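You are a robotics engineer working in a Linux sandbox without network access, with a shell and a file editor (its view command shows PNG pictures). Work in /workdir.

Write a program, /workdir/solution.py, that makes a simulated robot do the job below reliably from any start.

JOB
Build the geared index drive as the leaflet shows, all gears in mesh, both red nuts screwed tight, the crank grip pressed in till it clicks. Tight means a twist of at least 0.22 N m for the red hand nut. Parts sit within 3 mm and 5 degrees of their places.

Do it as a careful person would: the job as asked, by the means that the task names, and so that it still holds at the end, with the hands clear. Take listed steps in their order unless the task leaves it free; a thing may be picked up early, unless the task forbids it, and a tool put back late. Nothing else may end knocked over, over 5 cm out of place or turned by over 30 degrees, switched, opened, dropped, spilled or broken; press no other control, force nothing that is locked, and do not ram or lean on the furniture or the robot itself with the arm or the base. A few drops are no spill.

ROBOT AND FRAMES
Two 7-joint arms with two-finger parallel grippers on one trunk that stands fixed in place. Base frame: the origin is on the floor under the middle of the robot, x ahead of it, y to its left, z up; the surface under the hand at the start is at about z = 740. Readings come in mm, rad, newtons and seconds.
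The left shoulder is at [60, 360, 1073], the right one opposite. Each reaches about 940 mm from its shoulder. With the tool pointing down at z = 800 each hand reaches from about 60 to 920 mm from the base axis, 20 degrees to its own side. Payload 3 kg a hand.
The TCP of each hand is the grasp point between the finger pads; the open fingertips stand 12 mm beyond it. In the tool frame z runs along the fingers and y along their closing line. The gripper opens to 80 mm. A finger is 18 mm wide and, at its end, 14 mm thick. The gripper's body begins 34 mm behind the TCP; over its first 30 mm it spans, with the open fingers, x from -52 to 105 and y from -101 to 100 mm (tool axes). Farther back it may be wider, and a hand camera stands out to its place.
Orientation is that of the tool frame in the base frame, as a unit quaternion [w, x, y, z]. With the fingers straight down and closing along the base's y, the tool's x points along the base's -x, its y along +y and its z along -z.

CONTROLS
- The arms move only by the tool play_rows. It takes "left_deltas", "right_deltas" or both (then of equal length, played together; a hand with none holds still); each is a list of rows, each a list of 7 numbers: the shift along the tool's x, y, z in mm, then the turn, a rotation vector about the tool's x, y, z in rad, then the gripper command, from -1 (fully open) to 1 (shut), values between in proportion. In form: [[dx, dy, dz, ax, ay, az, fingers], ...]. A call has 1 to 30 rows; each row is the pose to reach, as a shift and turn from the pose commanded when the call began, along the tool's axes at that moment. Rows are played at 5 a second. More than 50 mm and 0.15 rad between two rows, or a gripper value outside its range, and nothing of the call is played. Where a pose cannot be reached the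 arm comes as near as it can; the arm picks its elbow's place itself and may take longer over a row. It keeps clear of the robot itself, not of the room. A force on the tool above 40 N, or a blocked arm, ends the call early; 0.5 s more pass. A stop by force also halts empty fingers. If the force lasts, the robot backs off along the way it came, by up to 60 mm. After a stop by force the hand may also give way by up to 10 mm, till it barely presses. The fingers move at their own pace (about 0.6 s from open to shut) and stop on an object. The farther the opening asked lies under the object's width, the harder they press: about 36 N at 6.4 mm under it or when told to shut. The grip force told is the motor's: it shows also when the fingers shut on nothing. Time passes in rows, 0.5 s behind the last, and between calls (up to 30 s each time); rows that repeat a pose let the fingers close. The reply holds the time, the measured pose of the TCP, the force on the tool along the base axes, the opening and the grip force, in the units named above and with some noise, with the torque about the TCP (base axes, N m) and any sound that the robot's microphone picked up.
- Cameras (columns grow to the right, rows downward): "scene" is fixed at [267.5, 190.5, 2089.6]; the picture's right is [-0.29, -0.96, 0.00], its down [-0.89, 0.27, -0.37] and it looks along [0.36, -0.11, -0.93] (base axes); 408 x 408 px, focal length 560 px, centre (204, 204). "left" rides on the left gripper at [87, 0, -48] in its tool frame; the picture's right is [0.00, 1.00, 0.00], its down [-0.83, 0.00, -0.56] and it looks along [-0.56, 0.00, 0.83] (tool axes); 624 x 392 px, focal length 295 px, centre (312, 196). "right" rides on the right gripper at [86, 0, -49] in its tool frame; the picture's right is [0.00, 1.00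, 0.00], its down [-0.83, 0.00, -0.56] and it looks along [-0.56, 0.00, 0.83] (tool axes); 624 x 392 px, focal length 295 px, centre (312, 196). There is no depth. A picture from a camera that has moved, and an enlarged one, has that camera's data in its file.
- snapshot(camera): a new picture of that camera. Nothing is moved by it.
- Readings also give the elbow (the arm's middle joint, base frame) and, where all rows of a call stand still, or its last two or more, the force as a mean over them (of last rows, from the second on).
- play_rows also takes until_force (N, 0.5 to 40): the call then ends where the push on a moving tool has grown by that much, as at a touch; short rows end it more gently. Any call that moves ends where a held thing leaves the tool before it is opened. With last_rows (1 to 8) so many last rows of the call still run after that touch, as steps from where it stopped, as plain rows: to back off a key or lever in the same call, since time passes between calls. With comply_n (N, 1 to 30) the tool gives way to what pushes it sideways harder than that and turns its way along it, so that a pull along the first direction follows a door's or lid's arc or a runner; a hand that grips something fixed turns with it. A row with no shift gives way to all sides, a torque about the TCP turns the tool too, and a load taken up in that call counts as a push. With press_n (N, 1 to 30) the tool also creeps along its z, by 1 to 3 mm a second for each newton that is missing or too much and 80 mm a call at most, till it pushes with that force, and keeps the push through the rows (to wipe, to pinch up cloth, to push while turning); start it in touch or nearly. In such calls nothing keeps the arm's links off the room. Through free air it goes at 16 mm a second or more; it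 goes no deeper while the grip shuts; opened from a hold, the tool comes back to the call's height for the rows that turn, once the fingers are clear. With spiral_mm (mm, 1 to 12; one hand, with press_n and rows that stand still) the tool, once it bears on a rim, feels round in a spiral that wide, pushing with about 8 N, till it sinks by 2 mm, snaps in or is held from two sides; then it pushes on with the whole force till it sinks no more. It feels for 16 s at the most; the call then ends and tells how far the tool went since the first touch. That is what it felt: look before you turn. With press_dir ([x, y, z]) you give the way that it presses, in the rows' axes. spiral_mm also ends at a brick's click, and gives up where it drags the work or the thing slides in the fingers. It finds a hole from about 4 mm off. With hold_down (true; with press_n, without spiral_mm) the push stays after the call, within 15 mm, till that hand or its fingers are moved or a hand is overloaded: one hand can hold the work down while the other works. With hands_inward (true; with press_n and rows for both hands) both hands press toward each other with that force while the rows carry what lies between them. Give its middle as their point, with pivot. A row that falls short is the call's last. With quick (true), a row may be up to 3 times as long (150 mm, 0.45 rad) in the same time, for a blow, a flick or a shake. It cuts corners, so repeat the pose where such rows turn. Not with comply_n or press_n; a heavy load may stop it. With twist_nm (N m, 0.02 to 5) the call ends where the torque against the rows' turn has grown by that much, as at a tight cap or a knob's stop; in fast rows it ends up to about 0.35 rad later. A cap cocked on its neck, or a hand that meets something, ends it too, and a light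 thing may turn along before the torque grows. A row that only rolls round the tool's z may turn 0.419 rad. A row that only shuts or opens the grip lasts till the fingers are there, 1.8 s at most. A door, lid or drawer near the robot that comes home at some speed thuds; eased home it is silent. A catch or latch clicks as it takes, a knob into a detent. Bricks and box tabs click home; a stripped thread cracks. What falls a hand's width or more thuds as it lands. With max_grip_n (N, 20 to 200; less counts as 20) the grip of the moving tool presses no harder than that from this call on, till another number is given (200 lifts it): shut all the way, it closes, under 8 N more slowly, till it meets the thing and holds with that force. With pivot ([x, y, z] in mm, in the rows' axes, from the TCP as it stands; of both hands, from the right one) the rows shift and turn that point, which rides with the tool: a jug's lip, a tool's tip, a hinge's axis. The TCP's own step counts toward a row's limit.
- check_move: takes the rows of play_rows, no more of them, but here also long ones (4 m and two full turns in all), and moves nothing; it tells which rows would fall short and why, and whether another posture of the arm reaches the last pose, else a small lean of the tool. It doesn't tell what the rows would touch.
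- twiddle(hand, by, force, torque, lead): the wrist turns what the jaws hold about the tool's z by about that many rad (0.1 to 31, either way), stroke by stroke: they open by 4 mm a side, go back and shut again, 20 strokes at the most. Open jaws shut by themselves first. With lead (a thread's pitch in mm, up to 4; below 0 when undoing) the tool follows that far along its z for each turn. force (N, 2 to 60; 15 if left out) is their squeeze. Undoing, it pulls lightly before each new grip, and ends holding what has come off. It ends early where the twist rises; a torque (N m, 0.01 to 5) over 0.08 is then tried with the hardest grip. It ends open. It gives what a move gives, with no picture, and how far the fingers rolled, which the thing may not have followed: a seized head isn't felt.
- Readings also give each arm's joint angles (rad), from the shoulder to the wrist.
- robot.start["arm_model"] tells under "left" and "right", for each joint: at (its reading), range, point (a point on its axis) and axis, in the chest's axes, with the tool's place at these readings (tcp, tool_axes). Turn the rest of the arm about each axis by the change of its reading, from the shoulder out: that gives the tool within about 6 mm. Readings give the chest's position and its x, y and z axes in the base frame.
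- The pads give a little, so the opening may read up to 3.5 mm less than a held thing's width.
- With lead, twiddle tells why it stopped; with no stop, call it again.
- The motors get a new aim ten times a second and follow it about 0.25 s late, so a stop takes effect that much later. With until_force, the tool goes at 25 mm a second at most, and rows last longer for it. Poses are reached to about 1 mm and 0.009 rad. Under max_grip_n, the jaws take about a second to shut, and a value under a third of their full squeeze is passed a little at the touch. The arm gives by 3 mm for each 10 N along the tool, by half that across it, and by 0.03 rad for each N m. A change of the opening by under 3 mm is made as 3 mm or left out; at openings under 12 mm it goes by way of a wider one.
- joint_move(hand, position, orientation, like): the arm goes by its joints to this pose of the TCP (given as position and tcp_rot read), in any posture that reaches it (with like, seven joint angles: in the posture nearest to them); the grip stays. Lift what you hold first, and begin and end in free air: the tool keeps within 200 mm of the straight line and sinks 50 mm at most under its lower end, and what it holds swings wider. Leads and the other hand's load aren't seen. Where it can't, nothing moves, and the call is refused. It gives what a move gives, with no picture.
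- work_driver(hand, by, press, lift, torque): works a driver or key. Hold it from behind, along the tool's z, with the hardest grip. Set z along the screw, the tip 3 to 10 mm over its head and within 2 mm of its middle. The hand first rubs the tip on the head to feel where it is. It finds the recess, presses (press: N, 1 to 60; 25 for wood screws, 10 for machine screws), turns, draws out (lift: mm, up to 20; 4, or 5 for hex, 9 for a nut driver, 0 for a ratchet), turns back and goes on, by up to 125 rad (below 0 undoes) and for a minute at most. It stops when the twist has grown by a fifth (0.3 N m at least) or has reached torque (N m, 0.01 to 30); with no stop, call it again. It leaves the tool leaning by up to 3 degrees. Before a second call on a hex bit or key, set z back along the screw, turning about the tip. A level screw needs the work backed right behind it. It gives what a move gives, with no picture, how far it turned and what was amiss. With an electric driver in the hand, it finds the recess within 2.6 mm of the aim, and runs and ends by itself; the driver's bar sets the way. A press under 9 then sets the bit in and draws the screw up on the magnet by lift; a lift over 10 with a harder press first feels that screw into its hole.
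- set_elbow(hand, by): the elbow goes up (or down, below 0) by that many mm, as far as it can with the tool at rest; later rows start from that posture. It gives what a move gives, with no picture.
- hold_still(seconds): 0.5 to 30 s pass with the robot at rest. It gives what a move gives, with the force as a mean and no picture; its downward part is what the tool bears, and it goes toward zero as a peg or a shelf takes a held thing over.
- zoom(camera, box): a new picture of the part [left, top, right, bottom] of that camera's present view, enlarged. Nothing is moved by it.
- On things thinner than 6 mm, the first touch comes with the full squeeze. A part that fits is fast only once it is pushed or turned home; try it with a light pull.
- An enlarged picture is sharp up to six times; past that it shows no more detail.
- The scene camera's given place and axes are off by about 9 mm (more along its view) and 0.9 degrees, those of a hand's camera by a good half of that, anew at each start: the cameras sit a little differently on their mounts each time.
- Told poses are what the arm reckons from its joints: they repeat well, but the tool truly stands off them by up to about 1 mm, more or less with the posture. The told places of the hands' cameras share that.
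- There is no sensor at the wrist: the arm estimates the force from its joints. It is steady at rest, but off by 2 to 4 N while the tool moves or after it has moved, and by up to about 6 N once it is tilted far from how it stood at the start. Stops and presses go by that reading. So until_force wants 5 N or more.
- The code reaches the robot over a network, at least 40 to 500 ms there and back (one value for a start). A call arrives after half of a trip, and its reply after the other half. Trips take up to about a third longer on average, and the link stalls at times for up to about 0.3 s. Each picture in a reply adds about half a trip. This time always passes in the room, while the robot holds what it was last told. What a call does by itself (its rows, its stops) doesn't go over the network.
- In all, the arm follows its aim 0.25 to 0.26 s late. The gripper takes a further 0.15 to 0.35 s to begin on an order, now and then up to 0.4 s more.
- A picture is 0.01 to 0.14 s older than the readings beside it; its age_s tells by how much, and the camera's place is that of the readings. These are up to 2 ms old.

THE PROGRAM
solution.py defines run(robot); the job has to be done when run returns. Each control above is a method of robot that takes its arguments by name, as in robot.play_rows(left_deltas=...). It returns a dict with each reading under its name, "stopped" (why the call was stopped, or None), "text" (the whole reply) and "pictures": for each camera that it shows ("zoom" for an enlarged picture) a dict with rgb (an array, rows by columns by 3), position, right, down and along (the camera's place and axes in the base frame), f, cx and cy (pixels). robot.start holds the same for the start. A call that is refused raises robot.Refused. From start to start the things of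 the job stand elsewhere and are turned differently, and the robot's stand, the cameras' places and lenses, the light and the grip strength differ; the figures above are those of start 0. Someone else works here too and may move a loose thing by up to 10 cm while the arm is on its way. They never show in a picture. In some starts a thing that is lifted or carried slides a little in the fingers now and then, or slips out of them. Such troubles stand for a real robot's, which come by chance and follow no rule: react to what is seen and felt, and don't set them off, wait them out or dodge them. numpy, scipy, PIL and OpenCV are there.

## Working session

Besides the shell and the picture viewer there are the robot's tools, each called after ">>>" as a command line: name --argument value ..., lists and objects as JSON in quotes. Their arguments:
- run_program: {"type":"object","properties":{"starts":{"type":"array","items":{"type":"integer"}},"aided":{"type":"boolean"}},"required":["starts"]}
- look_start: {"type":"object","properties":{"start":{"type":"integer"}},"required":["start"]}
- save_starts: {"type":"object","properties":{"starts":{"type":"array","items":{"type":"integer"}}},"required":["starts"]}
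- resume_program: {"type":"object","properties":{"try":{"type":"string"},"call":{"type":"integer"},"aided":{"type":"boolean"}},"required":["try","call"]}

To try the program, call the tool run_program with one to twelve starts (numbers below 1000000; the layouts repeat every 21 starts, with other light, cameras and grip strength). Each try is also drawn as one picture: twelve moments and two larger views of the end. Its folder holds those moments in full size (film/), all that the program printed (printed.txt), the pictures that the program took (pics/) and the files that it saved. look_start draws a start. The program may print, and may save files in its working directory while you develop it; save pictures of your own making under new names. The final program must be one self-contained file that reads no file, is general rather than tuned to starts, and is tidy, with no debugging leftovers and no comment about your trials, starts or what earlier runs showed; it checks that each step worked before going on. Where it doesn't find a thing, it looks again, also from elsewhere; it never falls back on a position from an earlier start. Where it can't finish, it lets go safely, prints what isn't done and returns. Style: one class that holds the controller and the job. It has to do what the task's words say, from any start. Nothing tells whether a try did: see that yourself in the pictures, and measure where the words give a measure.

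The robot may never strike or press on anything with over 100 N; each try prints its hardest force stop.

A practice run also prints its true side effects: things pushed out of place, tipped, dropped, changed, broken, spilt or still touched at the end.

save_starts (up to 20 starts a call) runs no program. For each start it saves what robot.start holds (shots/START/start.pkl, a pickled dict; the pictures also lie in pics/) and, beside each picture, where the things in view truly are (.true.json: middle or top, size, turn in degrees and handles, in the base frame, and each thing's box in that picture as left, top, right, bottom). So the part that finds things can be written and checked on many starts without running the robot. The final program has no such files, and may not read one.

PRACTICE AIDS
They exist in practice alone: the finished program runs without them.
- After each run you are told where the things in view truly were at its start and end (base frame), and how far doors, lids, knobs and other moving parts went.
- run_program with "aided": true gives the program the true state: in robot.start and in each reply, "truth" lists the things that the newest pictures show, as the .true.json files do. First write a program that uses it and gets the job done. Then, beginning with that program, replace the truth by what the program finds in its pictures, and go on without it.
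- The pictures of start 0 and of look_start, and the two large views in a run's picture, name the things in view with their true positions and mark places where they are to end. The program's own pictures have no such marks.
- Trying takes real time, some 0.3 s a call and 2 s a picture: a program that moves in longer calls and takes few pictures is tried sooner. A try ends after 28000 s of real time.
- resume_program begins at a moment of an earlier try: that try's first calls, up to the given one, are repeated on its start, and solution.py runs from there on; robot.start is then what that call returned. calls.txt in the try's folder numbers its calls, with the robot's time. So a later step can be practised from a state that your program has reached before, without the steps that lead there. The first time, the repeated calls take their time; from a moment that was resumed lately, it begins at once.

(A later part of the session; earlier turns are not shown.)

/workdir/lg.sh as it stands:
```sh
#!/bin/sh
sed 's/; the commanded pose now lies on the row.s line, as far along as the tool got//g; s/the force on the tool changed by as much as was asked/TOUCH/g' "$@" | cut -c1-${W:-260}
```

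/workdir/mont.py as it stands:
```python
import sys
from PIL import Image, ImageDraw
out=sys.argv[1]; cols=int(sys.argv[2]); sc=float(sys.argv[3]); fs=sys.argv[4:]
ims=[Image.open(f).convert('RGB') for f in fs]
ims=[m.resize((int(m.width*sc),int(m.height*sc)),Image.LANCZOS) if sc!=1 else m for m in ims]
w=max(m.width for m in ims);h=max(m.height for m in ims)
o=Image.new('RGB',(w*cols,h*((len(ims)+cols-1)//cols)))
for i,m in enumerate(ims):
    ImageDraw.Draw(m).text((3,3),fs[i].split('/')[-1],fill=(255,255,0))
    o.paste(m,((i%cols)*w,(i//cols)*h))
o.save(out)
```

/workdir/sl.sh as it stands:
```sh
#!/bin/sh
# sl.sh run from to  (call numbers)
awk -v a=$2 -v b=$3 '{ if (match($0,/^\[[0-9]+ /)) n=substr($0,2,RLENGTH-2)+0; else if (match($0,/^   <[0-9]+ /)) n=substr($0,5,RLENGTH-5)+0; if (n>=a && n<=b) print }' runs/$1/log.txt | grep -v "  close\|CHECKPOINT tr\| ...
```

>>> run_program --starts '[105,106,107,108,109,110,111,112,113,114,115]' --aided true

```text
start 105: the program ran to its end; ended at 1386 s after 604 calls; force stops 0; side effects: none; picture: runs/026_start105/film.png
truly, at the start (base frame, mm): short white spacer middle [655.0, 321.0, 753.0], turned -73.0 degrees; short white spacer middle [638.0, 378.0, 753.0], turned -73.0 degrees; tall blue spacer middle [620.0, 436.0, 759.0], turned -73.0 degrees; middle gear middle [644.0, -158.0, 752.0], turned -103.0 degrees; crank gear middle [895.0, 292.0, 760.0], turned -98.0 degrees; walnut pinion middle [648.0, -308.0, 746.0], turned -109.0 degrees; marked index gear middle [796.0, -334.0, 752.0], turned -88.0 degrees; beech pillar middle [717.0, 339.0, 771.0], turned -73.0 degrees; beech pillar middle [700.0, 397.0, 771.0], turned -73.0 degrees; cherry bridge middle [861.0, 22.0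, 746.0], turned -91.0 degrees; crank arm middle [848.0, 401.0, 746.0], turned -87.0 degrees; red hand nut middle [765.0, -174.0, 749.0], turned -60.0 degrees; red hand nut middle [828.0, -179.0, 749.0], turned -69.0 degrees; crank grip middle [683.0, 454.0, 771.0], turned -73.0 degrees; peg board middle [668.0, 390.0, 751.0], turned -73.0 degrees; drive base middle [730.0, 70.0, 785.0], turned -90.0 degrees
truly, at the end (base frame, mm): middle gear middle [750.0, 114.0, 778.0], turned 180.0 degrees; crank gear middle [687.0, 150.0, 786.0], turned -77.0 degrees; walnut pinion middle [750.0, 114.0, 784.0], turned -90.0 degrees; marked index gear middle [749.0, 30.0, 791.0], turned -84.0 degrees; beech pillar middle [750.0, 181.0, 780.0], turned -81.0 degrees; beech pillar middle [749.0, -49.0, 780.0], turned -158.0 degrees; cherry bridge middle [749.0, 66.0, 809.0], turned -90.0 degrees; crank arm middle [684.0, 163.0, 800.0], turned 103.0 degrees; red hand nut middle [749.0, -49.0, 824.0], turned -59.0 degrees; red hand nut middle [750.0, 181.0, 824.0], turned -53.0 degrees; crank grip middle [680.0, 181.0, 816.0], turned -104.0 degrees; peg board middle [668.0, 390.0, 751.0], turned -73.0 degrees
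The drive is built.

start 106: the program ran to its end; ended at 1886 s after 751 calls; force stops 0; side effects: none; picture: runs/026_start106/film.png
truly, at the start (base frame, mm): short white spacer middle [564.0, 281.0, 753.0], turned -95.0 degrees; short white spacer middle [569.0, 341.0, 753.0], turned -95.0 degrees; tall blue spacer middle [574.0, 401.0, 759.0], turned -95.0 degrees; middle gear middle [680.0, -161.0, 752.0], turned -79.0 degrees; crank gear middle [823.0, 317.0, 760.0], turned -86.0 degrees; walnut pinion middle [575.0, -316.0, 746.0], turned -94.0 degrees; marked index gear middle [811.0, -330.0, 752.0], turned -109.0 degrees; beech pillar middle [628.0, 276.0, 771.0], turned -95.0 degrees; beech pillar middle [633.0, 336.0, 771.0], turned -95.0 degrees; cherry bridge middle [865.0, 87.0, 746.0], turned -91.0 degrees; crank arm middle [761.0, 431.0, 746.0], turned -73.0 degrees; red hand nut middle [819.0, -124.0, 749.0], turned -72.0 degrees; red hand nut middle [801.0, -212.0, 749.0], turned -72.0 degrees; crank grip middle [638.0, 395.0, 771.0], turned -95.0 degrees; peg board middle [601.0, 341.0, 751.0], turned -95.0 degrees; drive base middle [730.0, 70.0, 785.0], turned -90.0 degrees
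truly, at the end (base frame, mm): middle gear middle [749.0, 114.0, 778.0], turned 90.0 degrees; crank gear middle [687.0, 150.0, 786.0], turned -77.0 degrees; walnut pinion middle [750.0, 113.0, 784.0], turned -90.0 degrees; marked index gear middle [749.0, 29.0, 791.0], turned -83.0 degrees; beech pillar middle [749.0, -50.0, 780.0], turned -154.0 degrees; beech pillar middle [750.0, 181.0, 780.0], turned -110.0 degrees; cherry bridge middle [750.0, 66.0, 809.0], turned -90.0 degrees; crank arm middle [685.0, 163.0, 800.0], turned 103.0 degrees; red hand nut middle [750.0, -49.0, 824.0], turned -56.0 degrees; red hand nut middle [750.0, 181.0, 824.0], turned -51.0 degrees; crank grip middle [681.0, 180.0, 817.0], turned -110.0 degrees; peg board middle [601.0, 341.0, 751.0], turned -95.0 degrees
Trouble: the nut isn't where it was seen
Trouble: the white spacer slipped out of the fingers
The drive is built.

start 107: the program ran to its end; ended at 1455 s after 653 calls; force stops 0; side effects: none; picture: runs/026_start107/film.png
truly, at the start (base frame, mm): short white spacer middle [588.0, 330.0, 753.0], turned -102.0 degrees; short white spacer middle [600.0, 389.0, 753.0], turned -102.0 degrees; tall blue spacer middle [612.0, 448.0, 759.0], turned -102.0 degrees; middle gear middle [608.0, -163.0, 752.0], turned -63.0 degrees; crank gear middle [787.0, 276.0, 760.0], turned -81.0 degrees; walnut pinion middle [636.0, -331.0, 746.0], turned -84.0 degrees; marked index gear middle [836.0, -289.0, 752.0], turned -101.0 degrees; beech pillar middle [651.0, 317.0, 771.0], turned -102.0 degrees; beech pillar middle [664.0, 376.0, 771.0], turned -102.0 degrees; cherry bridge middle [877.0, 42.0, 746.0], turned -87.0 degrees; crank arm middle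 [891.0, 386.0, 746.0], turned -100.0 degrees; red hand nut middle [717.0, -158.0, 749.0], turned -79.0 degrees; red hand nut middle [802.0, -145.0, 749.0], turned -128.0 degrees; crank grip middle [676.0, 435.0, 771.0], turned -102.0 degrees; peg board middle [632.0, 385.0, 751.0], turned -102.0 degrees; drive base middle [730.0, 70.0, 785.0], turned -90.0 degrees
truly, at the end (base frame, mm): middle gear middle [749.0, 114.0, 778.0], turned -90.0 degrees; crank gear middle [687.0, 150.0, 786.0], turned -77.0 degrees; walnut pinion middle [749.0, 114.0, 784.0], turned -90.0 degrees; marked index gear middle [749.0, 30.0, 791.0], turned -84.0 degrees; beech pillar middle [749.0, 182.0, 780.0], turned -102.0 degrees; beech pillar middle [750.0, -49.0, 780.0], turned 167.0 degrees; cherry bridge middle [749.0, 67.0, 809.0], turned -90.0 degrees; crank arm middle [684.0, 163.0, 800.0], turned 103.0 degrees; red hand nut middle [749.0, -49.0, 824.0], turned 124.0 degrees; red hand nut middle [749.0, 181.0, 824.0], turned -112.0 degrees; crank grip middle [680.0, 180.0, 817.0], turned -117.0 degrees; peg board middle [632.0, 385.0, 751.0], turned -102.0 degrees
Trouble: the pinion slipped out of the fingers
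Trouble: the nut slipped out of the fingers
The drive is built.

start 108: the program ran to its end; ended at 2875 s after 889 calls; force stops 0; side effects: none; picture: runs/026_start108/film.png
truly, at the start (base frame, mm): short white spacer middle [594.0, 294.0, 753.0], turned -83.0 degrees; short white spacer middle [587.0, 353.0, 753.0], turned -83.0 degrees; tall blue spacer middle [580.0, 413.0, 759.0], turned -83.0 degrees; middle gear middle [685.0, -179.0, 752.0], turned -91.0 degrees; crank gear middle [795.0, 288.0, 760.0], turned -106.0 degrees; walnut pinion middle [684.0, -321.0, 746.0], turned -97.0 degrees; marked index gear middle [847.0, -305.0, 752.0], turned -79.0 degrees; beech pillar middle [659.0, 301.0, 771.0], turned -83.0 degrees; beech pillar middle [652.0, 361.0, 771.0], turned -83.0 degrees; cherry bridge middle [877.0, 82.0, 746.0], turned -82.0 degrees; crank arm middle [832.0, 421.0, 746.0], turned -104.0 degrees; red hand nut middle [864.0, -97.0, 749.0], turned -93.0 degrees; red hand nut middle [781.0, -158.0, 749.0], turned -91.0 degrees; crank grip middle [645.0, 421.0, 771.0], turned -83.0 degrees; peg board middle [619.0, 360.0, 751.0], turned -83.0 degrees; drive base middle [730.0, 70.0, 785.0], turned -90.0 degrees
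truly, at the end (base frame, mm): middle gear middle [749.0, 115.0, 778.0], turned -89.0 degrees; crank gear middle [687.0, 151.0, 786.0], turned -75.0 degrees; walnut pinion middle [749.0, 115.0, 784.0], turned -89.0 degrees; marked index gear middle [750.0, 31.0, 791.0], turned -23.0 degrees; beech pillar middle [749.0, 182.0, 780.0], turned -97.0 degrees; cherry bridge middle [750.0, 68.0, 809.0], turned -90.0 degrees; crank arm middle [575.0, 9.0, 746.0], turned 150.0 degrees; red hand nut middle [749.0, 182.0, 825.0], turned -121.0 degrees; red hand nut middle [781.0, -158.0, 749.0], turned -91.0 degrees; crank grip middle [644.0, 421.0, 771.0], turned -83.0 degrees; peg board middle [619.0, 360.0, 751.0], turned -83.0 degrees
Trouble: the nut isn't where it was seen
Trouble: the nut slipped out of the fingers
Trouble: the nut has shifted in the fingers
Trouble: the nut has shifted in the fingers
Trouble: the nut has shifted in the fingers
Trouble: the nut has shifted in the fingers
Trouble: the nut didn't get tight
Trouble: the nut didn't get tight
Trouble: the nut didn't get tight
Trouble: the nut didn't get tight
Not done: nut, nut, crank arm, crank grip

start 109: the program ran to its end; ended at 1273 s after 579 calls; force stops 0; side effects: none; picture: runs/026_start109/film.png
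truly, at the start (base frame, mm): short white spacer middle [598.0, 309.0, 753.0], turned -94.0 degrees; short white spacer middle [603.0, 369.0, 753.0], turned -94.0 degrees; tall blue spacer middle [607.0, 428.0, 759.0], turned -94.0 degrees; middle gear middle [619.0, -166.0, 752.0], turned -48.0 degrees; crank gear middle [847.0, 312.0, 760.0], turned -63.0 degrees; walnut pinion middle [661.0, -315.0, 746.0], turned -78.0 degrees; marked index gear middle [834.0, -332.0, 752.0], turned -63.0 degrees; beech pillar middle [663.0, 304.0, 771.0], turned -94.0 degrees; beech pillar middle [668.0, 364.0, 771.0], turned -94.0 degrees; cherry bridge middle [865.0, 24.0, 746.0], turned -96.0 degrees; crank arm middle [815.0, 427.0, 746.0], turned -104.0 degrees; red hand nut middle [792.0, -119.0, 749.0], turned -78.0 degrees; red hand nut middle [861.0, -144.0, 749.0], turned -102.0 degrees; crank grip middle [672.0, 424.0, 771.0], turned -94.0 degrees; drive base middle [730.0, 70.0, 785.0], turned -90.0 degrees; peg board middle [635.0, 369.0, 751.0], turned -94.0 degrees
truly, at the end (base frame, mm): middle gear middle [750.0, 114.0, 778.0], turned -89.0 degrees; crank gear middle [688.0, 151.0, 786.0], turned -79.0 degrees; walnut pinion middle [750.0, 113.0, 784.0], turned -90.0 degrees; marked index gear middle [750.0, 30.0, 791.0], turned -24.0 degrees; beech pillar middle [749.0, -49.0, 780.0], turned -170.0 degrees; beech pillar middle [750.0, 181.0, 780.0], turned -110.0 degrees; cherry bridge middle [750.0, 66.0, 809.0], turned -90.0 degrees; crank arm middle [685.0, 163.0, 800.0], turned 101.0 degrees; red hand nut middle [749.0, -49.0, 824.0], turned -177.0 degrees; red hand nut middle [750.0, 181.0, 824.0], turned -116.0 degrees; crank grip middle [682.0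, 181.0, 816.0], turned -128.0 degrees; peg board middle [635.0, 368.0, 751.0], turned -94.0 degrees
Trouble: the crank grip slipped out of the fingers
The drive is built.

start 110: the program ran to its end; ended at 1215 s after 563 calls; force stops 0; side effects: none; picture: runs/026_start110/film.png
truly, at the start (base frame, mm): short white spacer middle [606.0, 324.0, 753.0], turned -101.0 degrees; short white spacer middle [617.0, 383.0, 753.0], turned -101.0 degrees; tall blue spacer middle [628.0, 442.0, 759.0], turned -101.0 degrees; middle gear middle [618.0, -171.0, 752.0], turned -53.0 degrees; crank gear middle [799.0, 283.0, 760.0], turned -101.0 degrees; walnut pinion middle [713.0, -351.0, 746.0], turned -43.0 degrees; marked index gear middle [845.0, -309.0, 752.0], turned -85.0 degrees; beech pillar middle [670.0, 312.0, 771.0], turned -101.0 degrees; beech pillar middle [681.0, 371.0, 771.0], turned -101.0 degrees; cherry bridge middle [868.0, 36.0, 746.0], turned -90.0 degrees; crank arm middle [771.0, 413.0, 746.0], turned -78.0 degrees; red hand nut middle [725.0, -175.0, 749.0], turned -74.0 degrees; red hand nut middle [865.0, -134.0, 749.0], turned -60.0 degrees; crank grip middle [692.0, 430.0, 771.0], turned -101.0 degrees; peg board middle [650.0, 379.0, 751.0], turned -101.0 degrees; drive base middle [730.0, 70.0, 785.0], turned -90.0 degrees
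truly, at the end (base frame, mm): middle gear middle [749.0, 114.0, 778.0], turned -90.0 degrees; crank gear middle [687.0, 150.0, 786.0], turned -168.0 degrees; walnut pinion middle [750.0, 114.0, 784.0], turned 0.0 degrees; marked index gear middle [749.0, 30.0, 791.0], turned -84.0 degrees; beech pillar middle [750.0, 181.0, 780.0], turned -101.0 degrees; beech pillar middle [749.0, -49.0, 780.0], turned 168.0 degrees; cherry bridge middle [750.0, 65.0, 809.0], turned -90.0 degrees; crank arm middle [684.0, 163.0, 800.0], turned 102.0 degrees; red hand nut middle [750.0, 181.0, 824.0], turned -112.0 degrees; crank grip middle [680.0, 180.0, 816.0], turned -116.0 degrees; peg board middle [650.0, 379.0, 751.0], turned -101.0 degrees
The drive is built.

start 111: the program ran to its end; ended at 1630 s after 636 calls; force stops 0; side effects: none; picture: runs/026_start111/film.png
truly, at the start (base frame, mm): short white spacer middle [667.0, 274.0, 753.0], turned -79.0 degrees; short white spacer middle [655.0, 333.0, 753.0], turned -79.0 degrees; tall blue spacer middle [644.0, 392.0, 759.0], turned -79.0 degrees; middle gear middle [673.0, -153.0, 752.0], turned -99.0 degrees; crank gear middle [820.0, 312.0, 760.0], turned -88.0 degrees; walnut pinion middle [668.0, -305.0, 746.0], turned -69.0 degrees; marked index gear middle [818.0, -328.0, 752.0], turned -111.0 degrees; beech pillar middle [731.0, 287.0, 771.0], turned -79.0 degrees; beech pillar middle [719.0, 346.0, 771.0], turned -79.0 degrees; cherry bridge middle [896.0, 157.0, 746.0], turned -85.0 degrees; crank arm middle [826.0, 405.0, 746.0], turned -116.0 degrees; red hand nut middle [810.0, -194.0, 749.0], turned -122.0 degrees; red hand nut middle [888.0, -95.0, 749.0], turned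 -68.0 degrees; crank grip middle [707.0, 404.0, 771.0], turned -79.0 degrees; peg board middle [687.0, 342.0, 751.0], turned -79.0 degrees; drive base middle [730.0, 70.0, 785.0], turned -90.0 degrees
truly, at the end (base frame, mm): middle gear middle [750.0, 114.0, 778.0], turned -1.0 degrees; crank gear middle [688.0, 150.0, 786.0], turned -70.0 degrees; walnut pinion middle [750.0, 115.0, 784.0], turned -90.0 degrees; marked index gear middle [750.0, 30.0, 791.0], turned -74.0 degrees; beech pillar middle [750.0, 181.0, 780.0], turned -81.0 degrees; beech pillar middle [750.0, -49.0, 780.0], turned -156.0 degrees; cherry bridge middle [750.0, 66.0, 809.0], turned -90.0 degrees; crank arm middle [681.0, 167.0, 797.0], turned 110.0 degrees; red hand nut middle [750.0, -49.0, 824.0], turned -116.0 degrees; red hand nut middle [750.0, 181.0, 824.0], turned 7.0 degrees; crank grip middle [573.0, 11.0, 761.0], turned -110.0 degrees; peg board middle [687.0, 342.0, 751.0], turned -79.0 degrees
Trouble: the crank grip didn't click
Trouble: the crank arm doesn't show clearly
Trouble: the crank arm doesn't show clearly
Trouble: the crank arm doesn't show clearly
Trouble: the crank arm doesn't show clearly
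Trouble: the crank arm doesn't show clearly
Trouble: the crank arm doesn't show clearly
Trouble: the crank arm doesn't show clearly
Trouble: the crank arm doesn't show clearly
Trouble: the crank arm doesn't show clearly
Not done: crank grip

start 112: the program ran to its end; ended at 1329 s after 601 calls; force stops 0; side effects: none; picture: runs/026_start112/film.png
truly, at the start (base frame, mm): short white spacer middle [564.0, 280.0, 753.0], turned -94.0 degrees; short white spacer middle [568.0, 339.0, 753.0], turned -94.0 degrees; tall blue spacer middle [572.0, 399.0, 759.0], turned -94.0 degrees; middle gear middle [680.0, -174.0, 752.0], turned -75.0 degrees; crank gear middle [748.0, 310.0, 760.0], turned -107.0 degrees; walnut pinion middle [605.0, -295.0, 746.0], turned -110.0 degrees; marked index gear middle [833.0, -306.0, 752.0], turned -87.0 degrees; beech pillar middle [628.0, 275.0, 771.0], turned -94.0 degrees; beech pillar middle [633.0, 335.0, 771.0], turned -94.0 degrees; cherry bridge middle [880.0, 57.0, 746.0], turned -99.0 degrees; crank arm middle [776.0, 411.0, 746.0], turned -104.0 degrees; red hand nut middle [781.0, -160.0, 749.0], turned -87.0 degrees; red hand nut middle [874.0, -135.0, 749.0], turned -94.0 degrees; crank grip middle [637.0, 394.0, 771.0], turned -94.0 degrees; peg board middle [601.0, 339.0, 751.0], turned -94.0 degrees; drive base middle [730.0, 70.0, 785.0], turned -90.0 degrees
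truly, at the end (base frame, mm): middle gear middle [749.0, 114.0, 778.0], turned 91.0 degrees; crank gear middle [687.0, 150.0, 786.0], turned -79.0 degrees; walnut pinion middle [749.0, 114.0, 784.0], turned -89.0 degrees; marked index gear middle [749.0, 30.0, 791.0], turned -84.0 degrees; beech pillar middle [750.0, -49.0, 780.0], turned -154.0 degrees; beech pillar middle [749.0, 181.0, 780.0], turned -110.0 degrees; cherry bridge middle [750.0, 66.0, 809.0], turned -90.0 degrees; crank arm middle [685.0, 163.0, 800.0], turned 101.0 degrees; red hand nut middle [749.0, 181.0, 824.0], turned -54.0 degrees; red hand nut middle [749.0, -49.0, 824.0], turned -119.0 degrees; crank grip middle [681.0, 180.0, 816.0], turned -113.0 degrees; peg board middle [601.0, 340.0, 751.0], turned -94.0 degrees
The drive is built.

start 113: the program ran to its end; ended at 1288 s after 568 calls; force stops 0; side effects: none; picture: runs/026_start113/film.png
truly, at the start (base frame, mm): short white spacer middle [617.0, 318.0, 753.0], turned -77.0 degrees; short white spacer middle [603.0, 377.0, 753.0], turned -77.0 degrees; tall blue spacer middle [589.0, 435.0, 759.0], turned -77.0 degrees; middle gear middle [653.0, -199.0, 752.0], turned -82.0 degrees; crank gear middle [829.0, 291.0, 760.0], turned -89.0 degrees; walnut pinion middle [696.0, -347.0, 746.0], turned -85.0 degrees; marked index gear middle [810.0, -310.0, 752.0], turned -86.0 degrees; beech pillar middle [680.0, 333.0, 771.0], turned -77.0 degrees; beech pillar middle [666.0, 392.0, 771.0], turned -77.0 degrees; cherry bridge middle [896.0, 81.0, 746.0], turned -98.0 degrees; crank arm middle [932.0, 321.0, 746.0], turned -68.0 degrees; red hand nut middle [820.0, -181.0, 749.0], turned -83.0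 degrees; red hand nut middle [745.0, -194.0, 749.0], turned -89.0 degrees; crank grip middle [652.0, 450.0, 771.0], turned -77.0 degrees; drive base middle [730.0, 70.0, 785.0], turned -90.0 degrees; peg board middle [634.0, 387.0, 751.0], turned -77.0 degrees
truly, at the end (base frame, mm): middle gear middle [749.0, 115.0, 778.0], turned 90.0 degrees; crank gear middle [686.0, 151.0, 786.0], turned -77.0 degrees; walnut pinion middle [749.0, 115.0, 784.0], turned -90.0 degrees; marked index gear middle [749.0, 31.0, 791.0], turned -84.0 degrees; beech pillar middle [749.0, 181.0, 780.0], turned -83.0 degrees; beech pillar middle [749.0, -48.0, 780.0], turned -143.0 degrees; cherry bridge middle [748.0, 67.0, 809.0], turned -90.0 degrees; crank arm middle [683.0, 164.0, 800.0], turned 103.0 degrees; red hand nut middle [749.0, 182.0, 824.0], turned -111.0 degrees; crank grip middle [679.0, 181.0, 817.0], turned -106.0 degrees; peg board middle [634.0, 388.0, 751.0], turned -76.0 degrees
The drive is built.

start 114: the program ran to its end; ended at 1345 s after 579 calls; force stops 0; side effects: none; picture: runs/026_start114/film.png
truly, at the start (base frame, mm): short white spacer middle [627.0, 318.0, 753.0], turned -85.0 degrees; short white spacer middle [622.0, 378.0, 753.0], turned -85.0 degrees; tall blue spacer middle [617.0, 437.0, 759.0], turned -85.0 degrees; middle gear middle [684.0, -169.0, 752.0], turned -83.0 degrees; crank gear middle [888.0, 295.0, 760.0], turned -72.0 degrees; walnut pinion middle [687.0, -317.0, 746.0], turned -97.0 degrees; marked index gear middle [826.0, -282.0, 752.0], turned -89.0 degrees; beech pillar middle [692.0, 323.0, 771.0], turned -85.0 degrees; beech pillar middle [687.0, 383.0, 771.0], turned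 -85.0 degrees; cherry bridge middle [866.0, 97.0, 746.0], turned -83.0 degrees; crank arm middle [788.0, 356.0, 746.0], turned -114.0 degrees; red hand nut middle [856.0, -96.0, 749.0], turned -72.0 degrees; red hand nut middle [827.0, -172.0, 749.0], turned -85.0 degrees; crank grip middle [682.0, 443.0, 771.0], turned -85.0 degrees; drive base middle [730.0, 70.0, 785.0], turned -90.0 degrees; peg board middle [654.0, 383.0, 751.0], turned -85.0 degrees
truly, at the end (base frame, mm): middle gear middle [749.0, 114.0, 778.0], turned 89.0 degrees; crank gear middle [687.0, 150.0, 786.0], turned -76.0 degrees; walnut pinion middle [749.0, 113.0, 784.0], turned -91.0 degrees; marked index gear middle [749.0, 30.0, 791.0], turned -84.0 degrees; beech pillar middle [749.0, 181.0, 780.0], turned -71.0 degrees; beech pillar middle [750.0, -50.0, 780.0], turned -175.0 degrees; cherry bridge middle [749.0, 66.0, 809.0], turned -90.0 degrees; crank arm middle [683.0, 163.0, 800.0], turned 104.0 degrees; red hand nut middle [749.0, 181.0, 824.0], turned 125.0 degrees; red hand nut middle [749.0, -49.0, 824.0], turned -117.0 degrees; crank grip middle [679.0, 180.0, 816.0], turned -115.0 degrees; peg board middle [654.0, 382.0, 751.0], turned -85.0 degrees
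The drive is built.

start 115: the program ran to its end; ended at 695 s after 426 calls; force stops 0; side effects: none; picture: runs/026_start115/film.png
truly, at the start (base frame, mm): short white spacer middle [668.0, 274.0, 753.0], turned -87.0 degrees; short white spacer middle [665.0, 334.0, 753.0], turned -87.0 degrees; tall blue spacer middle [661.0, 394.0, 759.0], turned -87.0 degrees; middle gear middle [660.0, -148.0, 752.0], turned -90.0 degrees; crank gear middle [874.0, 225.0, 760.0], turned -64.0 degrees; walnut pinion middle [640.0, -265.0, 746.0], turned -72.0 degrees; marked index gear middle [855.0, -301.0, 752.0], turned -83.0 degrees; beech pillar middle [733.0, 277.0, 771.0], turned -87.0 degrees; beech pillar middle [729.0, 337.0, 771.0], turned -87.0 degrees; cherry bridge middle [863.0, 38.0, 746.0], turned -85.0 degrees; crank arm middle [808.0, 411.0, 746.0], turned -90.0 degrees; red hand nut middle [819.0, -170.0, 749.0], turned -105.0 degrees; red hand nut middle [749.0, -115.0, 749.0], turned -76.0 degrees; crank grip middle [726.0, 397.0, 771.0], turned -87.0 degrees; peg board middle [697.0, 338.0, 751.0], turned -87.0 degrees; drive base middle [730.0, 70.0, 785.0], turned -90.0 degrees
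truly, at the end (base frame, mm): tall blue spacer middle [749.0, 31.0, 768.0], turned -116.0 degrees; middle gear middle [749.0, 116.0, 778.0], turned -180.0 degrees; crank gear middle [687.0, 152.0, 786.0], turned -105.0 degrees; walnut pinion middle [574.0, 11.0, 746.0], turned -75.0 degrees; marked index gear middle [855.0, -301.0, 752.0], turned -83.0 degrees; beech pillar middle [732.0, 278.0, 771.0], turned -87.0 degrees; beech pillar middle [729.0, 338.0, 771.0], turned -87.0 degrees; cherry bridge middle [863.0, 38.0, 746.0], turned -85.0 degrees; crank arm middle [808.0, 411.0, 746.0], turned -90.0 degrees; red hand nut middle [819.0, -170.0, 749.0], turned -105.0 degrees; red hand nut middle [749.0, -115.0, 749.0], turned -76.0 degrees; crank grip middle [726.0, 398.0, 771.0], turned -87.0 degrees; peg board middle [696.0, 339.0, 751.0], turned -87.0 degrees
Trouble: the middle gear doesn't show clearly
Trouble: the middle gear doesn't show clearly
Trouble: the middle gear doesn't show clearly
Trouble: the middle gear doesn't show clearly
Trouble: the middle gear doesn't show clearly
Trouble: the middle gear doesn't show clearly
Trouble: the middle gear doesn't show clearly
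Trouble: the middle gear doesn't show clearly
Trouble: the middle gear doesn't show clearly
Trouble: the middle gear doesn't show clearly
Not done: pinion, index gear, pillar, pillar, bridge, nut, nut, crank arm, crank grip
```

```bash
cd /workdir; grep -n "CHECKPOINT\|!!" runs/026_start115/log.txt | cut -c1-120 | head -30; ./sl.sh 026_start115 120 260 | cut -c1-230
```

```text
36:[76 124s]  CHECKPOINT ck00 real 421s
50:[103 190s]  CHECKPOINT ck01 real 511s
67:[130 226s]  CHECKPOINT ck02 real 552s
81:[157 263s]  CHECKPOINT ck03 real 589s
95:[184 300s]  CHECKPOINT ck04 real 644s
110:[212 341s]  CHECKPOINT ck05 real 706s
125:!! Trouble: the middle gear doesn't show clearly
126:[244 395s]  CHECKPOINT tr0244 real 758s
129:!! Trouble: the middle gear doesn't show clearly
130:[248 401s]  CHECKPOINT tr0248 real 764s
150:!! Trouble: the middle gear doesn't show clearly
151:[296 476s]  CHECKPOINT tr0296 real 840s
154:!! Trouble: the middle gear doesn't show clearly
155:[300 482s]  CHECKPOINT tr0300 real 847s
165:!! Trouble: the middle gear doesn't show clearly
166:[321 516s]  CHECKPOINT tr0321 real 880s
178:!! Trouble: the middle gear doesn't show clearly
179:[339 555s]  CHECKPOINT tr0339 real 917s
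189:!! Trouble: the middle gear doesn't show clearly
190:[362 592s]  CHECKPOINT tr0362 real 953s
193:!! Trouble: the middle gear doesn't show clearly
194:[366 598s]  CHECKPOINT tr0366 real 959s
214:!! Trouble: the middle gear doesn't show clearly
215:[413 672s]  CHECKPOINT tr0413 real 1026s
218:!! Trouble: the middle gear doesn't show clearly
221:!! Not done: pinion, index gear, pillar, pillar, bridge, nut, nut, crank arm, crank grip
[120 212s] o007 hold white spacer 0.89 <688.3 152.3 820.0 yaw 15.1 lean 0.4> moved [-0.3   0.78  0.03] [-0.1   0.37 -0.  ] width 22.20
[124 216s]  lined up [ 0.78  0.16 46.54] [-0.39  0.05 -0.01] short 0
   <125 play_rows> stopped in row 7 (left hand): TOUCH []
[125 218s]  lowered [ 0.48  0.36 43.94] [-0.1, 0.2, 0.0] [0.05, -0.12, 0.06]
   <126 play_rows> stopped in row 3 (left hand): it sank and bears again, or is held from two sides; the commanded pose is now the measured one ['the left tool went since the first touch: [-0.9, 0.4, 
[126 222s]  eased 0 [-0.32  0.56  0.54] <687.5 151.7 773.3 yaw 164.9 lean 179.0> [-0.7, 0.0, 1.5]
[130 226s] o008 fitted white spacer 0.90 <687.7 152.0 759.2 yaw 15.3 lean 0.0> local <-81.3 -42.8 0.9 yaw 105.2 lean 0.0> 1
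[130 226s]  CHECKPOINT ck02 real 552s
[130 226s]  direct blue spacer 5.47 left 0 <661.4 395.1 767.3 yaw -180.0 lean 180.0>
[133 231s] o009 relocate blue spacer 0.95 <661.3 394.6 749.4 yaw 0.2 lean 0.0>
[138 236s]  gripped 2.50 23.40 30.10 [-0.7, -0.9, 1.7]
[144 246s] o010 base 0.93 0.88 <730.2 70.9 758.6 yaw -89.9 lean 0.0>
[147 249s] o011 hold blue spacer 0.93 <751.3 32.2 827.8 yaw -29.9 lean 0.7> moved [-0.49  0.8  -0.01] [ 0.34 -0.03 -0.  ] width 23.40
[151 253s]  lined up [-0.43 -0.69 54.85] [ 0.01 -0.09 -0.03] short 4
[153 259s]  lowered [-0.13  0.01  3.05] [-0.6, -0.2, 0.7] [0.0, -0.08, 0.06]
[157 263s] o012 fitted blue spacer 0.95 <749.9 31.9 758.0 yaw -29.8 lean 0.0> local <39.0 19.7 -0.6 yaw 60.1 lean 0.0> 1
[157 263s]  CHECKPOINT ck03 real 589s
[157 263s]  direct middle gear 5.73 left 0 <660.2 -146.6 765.8 yaw 179.7 lean 180.0>
[160 267s] o013 relocate middle gear 0.91 <659.9 -147.1 740.9 yaw 89.9 lean 0.0>
[165 272s]  gripped 2.71 17.40 30.30 [-0.6, -0.8, 0.6]
[171 282s] o014 base 0.95 0.95 <729.9 70.8 758.0 yaw -89.9 lean 0.0>
[174 286s] o015 hold middle gear 0.81 <750.6 116.9 851.1 yaw 0.2 lean 0.1> moved [0.31 1.12 0.24] [-0.06  0.29 -0.33] width 17.40
[178 290s]  lined up [-0.45  0.29 46.37] [-0.19 -0.12  0.18] short 0
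[180 296s]  lowered [-0.25  0.39  0.77] [1.1, 0.2, 4.3] [0.0, -0.18, 0.11]
[184 300s] o016 fitted middle gear 0.77 <749.2 116.6 766.6 yaw 0.3 lean 0.0> local <-45.8 19.3 8.6 yaw 90.3 lean 0.0> 1
[184 300s]  CHECKPOINT ck04 real 644s
[184 300s]  direct crank gear 11.00 left 12 <874.3 226.6 767.9 yaw 175.1 lean 168.0>
[187 305s] o017 relocate crank gear 0.81 <874.3 226.2 741.0 yaw 25.7 lean 0.0>
[192 311s]  gripped 3.34 23.70 29.90 [0.5, 0.0, 2.1]
[198 321s] o018 base 0.80 0.82 <729.4 71.1 758.4 yaw -90.0 lean 0.0>
[198 321s] o019 fitted middle gear 0.90 <748.7 116.5 766.7 yaw 45.2 lean 0.0> local <-45.3 19.3 8.3 yaw 135.2 lean 0.0> 1
[202 324s] o020 hold crank gear 0.65 <688.6 153.0 816.3 yaw 36.9 lean 0.5> moved [-0.86  1.27  3.36] [ -4.77   0.41 -21.78] width 23.40
[206 332s]  lined up [-0.73 -0.43 38.69] [ 0.32 -0.28  0.05] short 0
[208 337s]  lowered [-0.03 -0.23  0.09] [-0.2, -0.5, 1.4] [0.18, -0.03, 0.05]
[212 341s] o021 fitted crank gear 0.82 <686.8 152.4 766.8 yaw 74.9 lean 0.0> local <-81.3 -42.6 8.4 yaw 164.8 lean 0.0> 1
[212 341s]  CHECKPOINT ck05 real 706s
[212 341s]  ferry pinion 2.18 2.18 right 0 <640.1 -264.0 754.5 yaw -177.4 lean 180.0>
[216 348s] o022 relocate pinion 0.96 <640.7 -264.1 740.3 yaw 17.8 lean 0.0>
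[221 354s]  gripped 3.03 52.80 30.10 [-0.1, 0.3, 2.0]
[222 355s]  rest <574.4 11.2 740.4 yaw 75.0 lean 0.0>
[226 365s] o023 hold pinion 0.94 <573.9 11.5 764.3 yaw 75.1 lean 0.2> moved [ 0.46  0.31 -0.57] [ 0.37  0.31 -0.05] width 52.80
[230 370s]  direct pinion 5.13 left 0 <574.7 11.4 754.6 yaw 149.6 lean 180.0>
[234 380s] o024 relocate pinion 0.96 <575.7 11.9 740.4 yaw 74.5 lean 0.0>
[239 386s]  gripped 2.76 53.10 29.60 [-1.3, -0.6, 0.3]
[244 395s] o025 fitted middle gear 0.29 <748.8 116.5 766.7 yaw 45.2 lean 0.0> local <-45.3 19.4 8.3 yaw 135.2 lean 0.0> 3
!! Trouble: the middle gear doesn't show clearly
[248 401s] o026 fitted middle gear 0.30 <748.8 116.4 766.7 yaw 45.2 lean 0.0> local <-45.2 19.5 8.3 yaw 135.2 lean 0.0> 3
!! Trouble: the middle gear doesn't show clearly
[249 403s]  rest <574.4 11.2 740.4 yaw 75.0 lean 0.0>
[253 409s] o027 hold pinion 0.92 <575.5 11.4 756.9 yaw 75.4 lean 0.2> moved [0.22 0.72 5.06] [-0.    0.1  -0.41] width 52.50
```

```bash
cd /workdir && python mont.py /tmp/m.png 2 1 runs/026_start115/o019*.jpg runs/026_start115/o020*.jpg runs/026_start115/o025*.jpg runs/026_start115/o016*.jpg; grep -n "CHECKPOINT\|!!" runs/026_start111/log.txt | cut -c1-120 | tail -28
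```

```text
131:[255 521s]  CHECKPOINT ck06 real 855s
155:[293 599s]  CHECKPOINT ck07 real 958s
169:[321 653s]  CHECKPOINT ck08 real 1018s
183:[349 706s]  CHECKPOINT ck09 real 1081s
210:[407 831s]  CHECKPOINT ck10 real 1200s
241:[464 1099s]  CHECKPOINT ck11 real 1727s
265:[502 1326s]  CHECKPOINT ck12 real 2126s
279:[529 1376s]  CHECKPOINT ck13 real 2198s
296:!! Trouble: the crank grip didn't click
297:[555 1429s]  CHECKPOINT tr0555 real 2286s
300:!! Trouble: the crank arm doesn't show clearly
301:[559 1436s]  CHECKPOINT tr0559 real 2296s
305:!! Trouble: the crank arm doesn't show clearly
306:[575 1477s]  CHECKPOINT tr0575 real 2346s
309:!! Trouble: the crank arm doesn't show clearly
310:[579 1486s]  CHECKPOINT tr0579 real 2357s
313:!! Trouble: the crank arm doesn't show clearly
314:[583 1495s]  CHECKPOINT tr0583 real 2367s
318:!! Trouble: the crank arm doesn't show clearly
319:[599 1536s]  CHECKPOINT tr0599 real 2413s
322:!! Trouble: the crank arm doesn't show clearly
323:[603 1544s]  CHECKPOINT tr0603 real 2423s
326:!! Trouble: the crank arm doesn't show clearly
327:[607 1553s]  CHECKPOINT tr0607 real 2435s
331:!! Trouble: the crank arm doesn't show clearly
332:[623 1594s]  CHECKPOINT tr0623 real 2478s
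335:!! Trouble: the crank arm doesn't show clearly
338:!! Not done: crank grip
```

View /tmp/m.png

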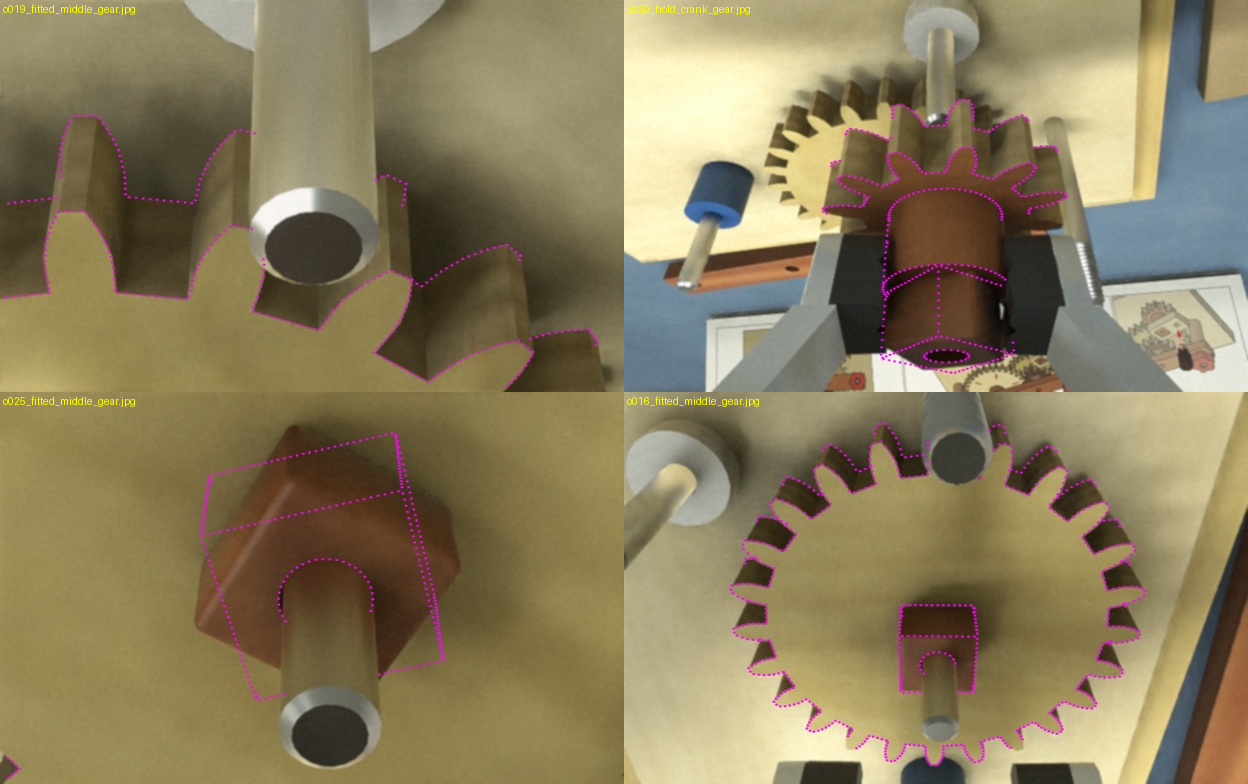

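```bash
cd /workdir && ./sl.sh 026_start111 500 585 | cut -c1-250; ls runs/026_start111/o*.jpg | tail -22; awk '$1>=515 && $1<=560' runs/026_start111/truth.txt | sed 's/; /\n   /g' | grep -i "^[0-9]\|crank" | grep -o "^[0-9]* \|crank.*" | tr '\n' ' ' | sed 's/ \([0-9][0-9][0-9]\)  /\n\1 /g'
```

```text
[502 1326s] o058 fitted nut 0.82 <750.7 -47.7 814.8 yaw 63.7 lean 0.0> local <118.4 21.7 55.9 yaw 153.8 lean 0.0> 1
[502 1326s]  CHECKPOINT ck12 real 2126s
[502 1326s]  direct crank arm 9.53 left 0 <574.8 11.1 754.1 yaw -120.2 lean 180.0>
[506 1337s] o059 relocate crank arm 0.82 <575.1 11.5 740.0 yaw 150.2 lean 0.0>
[511 1346s]  gripped 3.24 57.60 21.70 [0.0, -1.1, 1.6]
[516 1357s] o060 fitted crank gear 0.71 <686.9 151.1 766.6 yaw 14.5 lean 0.0> local <-80.3 -42.5 7.7 yaw 104.6 lean 0.0> 1
[519 1361s] o061 hold crank arm 0.78 <683.9 164.3 824.3 yaw 103.6 lean 1.2> moved [-0.    0.16 -0.41] [ 0.23 -1.44  1.16] width 57.60
[523 1367s]  lined up [-0.43 -0.58 14.48] [-0.26 -0.12  0.11] short 0
[525 1371s]  lowered [ 0.07 -0.58 -0.02] [1.9, -0.5, 2.0] [0.11, -0.04, 0.14]
[529 1376s] o062 fitted crank arm 0.85 <683.7 163.3 793.5 yaw 105.9 lean 1.1> local <-92.4 -45.7 34.6 yaw -164.0 lean 1.1> 1
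[529 1376s]  CHECKPOINT ck13 real 2198s
[529 1376s]  direct crank grip 0.11 left 0 <707.7 405.4 786.0 yaw -179.9 lean 180.0>
[532 1382s] o063 relocate crank grip 0.76 <707.5 405.1 749.8 yaw 0.2 lean 0.0>
[537 1391s]  gripped 3.30 19.90 22.50 [-0.8, -1.4, 1.2]
[542 1402s] o064 fitted crank arm 0.93 <683.2 163.1 793.9 yaw 105.9 lean 0.9> local <-92.3 -46.2 35.0 yaw -164.0 lean 0.9> 1
[546 1407s] o065 hold crank grip 0.71 <680.6 179.5 822.8 yaw -14.3 lean 3.0> moved [-1.75  0.01  1.56] [ 1.55  2.46 -0.  ] width 19.90
[550 1414s]  lined up [-0.28  0.34 12.87] [ 0.11 -0.16  0.25] short 0
   <552 play_rows> stopped in row 4 (left hand): TOUCH []
[552 1418s]  lowered [0.22 1.14 3.67] [-1.2, -1.1, 1.7] [0.19, -0.04, 0.09]
[553 1422s]  pressed 13 <676.0 181.4 833.8 yaw 165.9 lean 176.7> -0.63 [-0.9, 2.2, 11.2]
[554 1425s]  pressed 16 <673.9 181.2 822.1 yaw 165.9 lean 177.1> -12.33 [-3.3, 0.7, 5.3]
!! Trouble: the crank grip didn't click
[559 1436s] o066 fitted crank arm 0.23 <695.9 143.3 793.9 yaw -39.4 lean 3.7> local <-72.5 -33.5 35.0 yaw 50.7 lean 3.7> 63
!! Trouble: the crank arm doesn't show clearly
[575 1477s] o067 fitted crank arm 0.26 <678.7 141.5 793.9 yaw -131.2 lean 3.8> local <-70.7 -50.7 35.0 yaw -41.1 lean 3.8> 63
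!! Trouble: the crank arm doesn't show clearly
[579 1486s] o068 fitted crank arm 0.23 <678.4 141.5 793.8 yaw -131.0 lean 3.7> local <-70.6 -51.0 34.9 yaw -40.9 lean 3.7> 63
!! Trouble: the crank arm doesn't show clearly
[583 1495s] o069 fitted crank arm 0.28 <678.6 141.5 793.9 yaw -131.2 lean 3.7> local <-70.6 -50.8 35.0 yaw -41.1 lean 3.7> 63
!! Trouble: the crank arm doesn't show clearly
runs/026_start111/o054_fitted_nut.jpg
runs/026_start111/o055_relocate_nut.jpg
runs/026_start111/o056_base_base.jpg
runs/026_start111/o057_hold_nut.jpg
runs/026_start111/o058_fitted_nut.jpg
runs/026_start111/o059_relocate_crank_arm.jpg
runs/026_start111/o060_fitted_crank_gear.jpg
runs/026_start111/o061_hold_crank_arm.jpg
runs/026_start111/o062_fitted_crank_arm.jpg
runs/026_start111/o063_relocate_crank_grip.jpg
runs/026_start111/o064_fitted_crank_arm.jpg
runs/026_start111/o065_hold_crank_grip.jpg
runs/026_start111/o066_fitted_crank_arm.jpg
runs/026_start111/o067_fitted_crank_arm.jpg
runs/026_start111/o068_fitted_crank_arm.jpg
runs/026_start111/o069_fitted_crank_arm.jpg
runs/026_start111/o070_fitted_crank_arm.jpg
runs/026_start111/o071_fitted_crank_arm.jpg
runs/026_start111/o072_fitted_crank_arm.jpg
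runs/026_start111/o073_fitted_crank_arm.jpg
runs/026_start111/o074_fitted_crank_arm.jpg
runs/026_start111/o075_hold_crank_grip.jpg
516    crank gear [688.0, 150.0, 786.0] y-75 t0   crank arm [683.0, 164.0, 833.0] y105 t0   crank grip [707.0, 405.0, 771.0] y-79 t0
519   crank gear [688.0, 150.0, 786.0] y-75 t0   crank arm [683.0, 164.0, 830.0] y105 t0   crank grip [707.0, 405.0, 771.0] y-79 t0
529   crank gear [687.0, 150.0, 786.0] y-74 t0   crank arm [683.0, 163.0, 800.0] y106 t1   crank grip [707.0, 405.0, 771.0] y-79 t0
532   crank gear [687.0, 150.0, 786.0] y-74 t0   crank arm [683.0, 163.0, 800.0] y106 t1   crank grip [707.0, 405.0, 771.0] y-79 t0
542   crank gear [687.0, 150.0, 786.0] y-74 t0   crank arm [683.0, 163.0, 800.0] y106 t1   crank grip [678.0, 181.0, 848.0] y-94 t2
545   crank gear [687.0, 150.0, 786.0] y-74 t0   crank arm [683.0, 163.0, 800.0] y106 t1   crank grip [679.0, 180.0, 846.0] y-94 t2
546   crank gear [687.0, 150.0, 786.0] y-74 t0   crank arm [683.0, 163.0, 800.0] y106 t1   crank grip [679.0, 180.0, 846.0] y-94 t2
559   crank gear [688.0, 150.0, 786.0] y-70 t0   crank arm [681.0, 167.0, 797.0] y110 t47   crank grip [676.0, 181.0, 851.0] y-94 t3 
```

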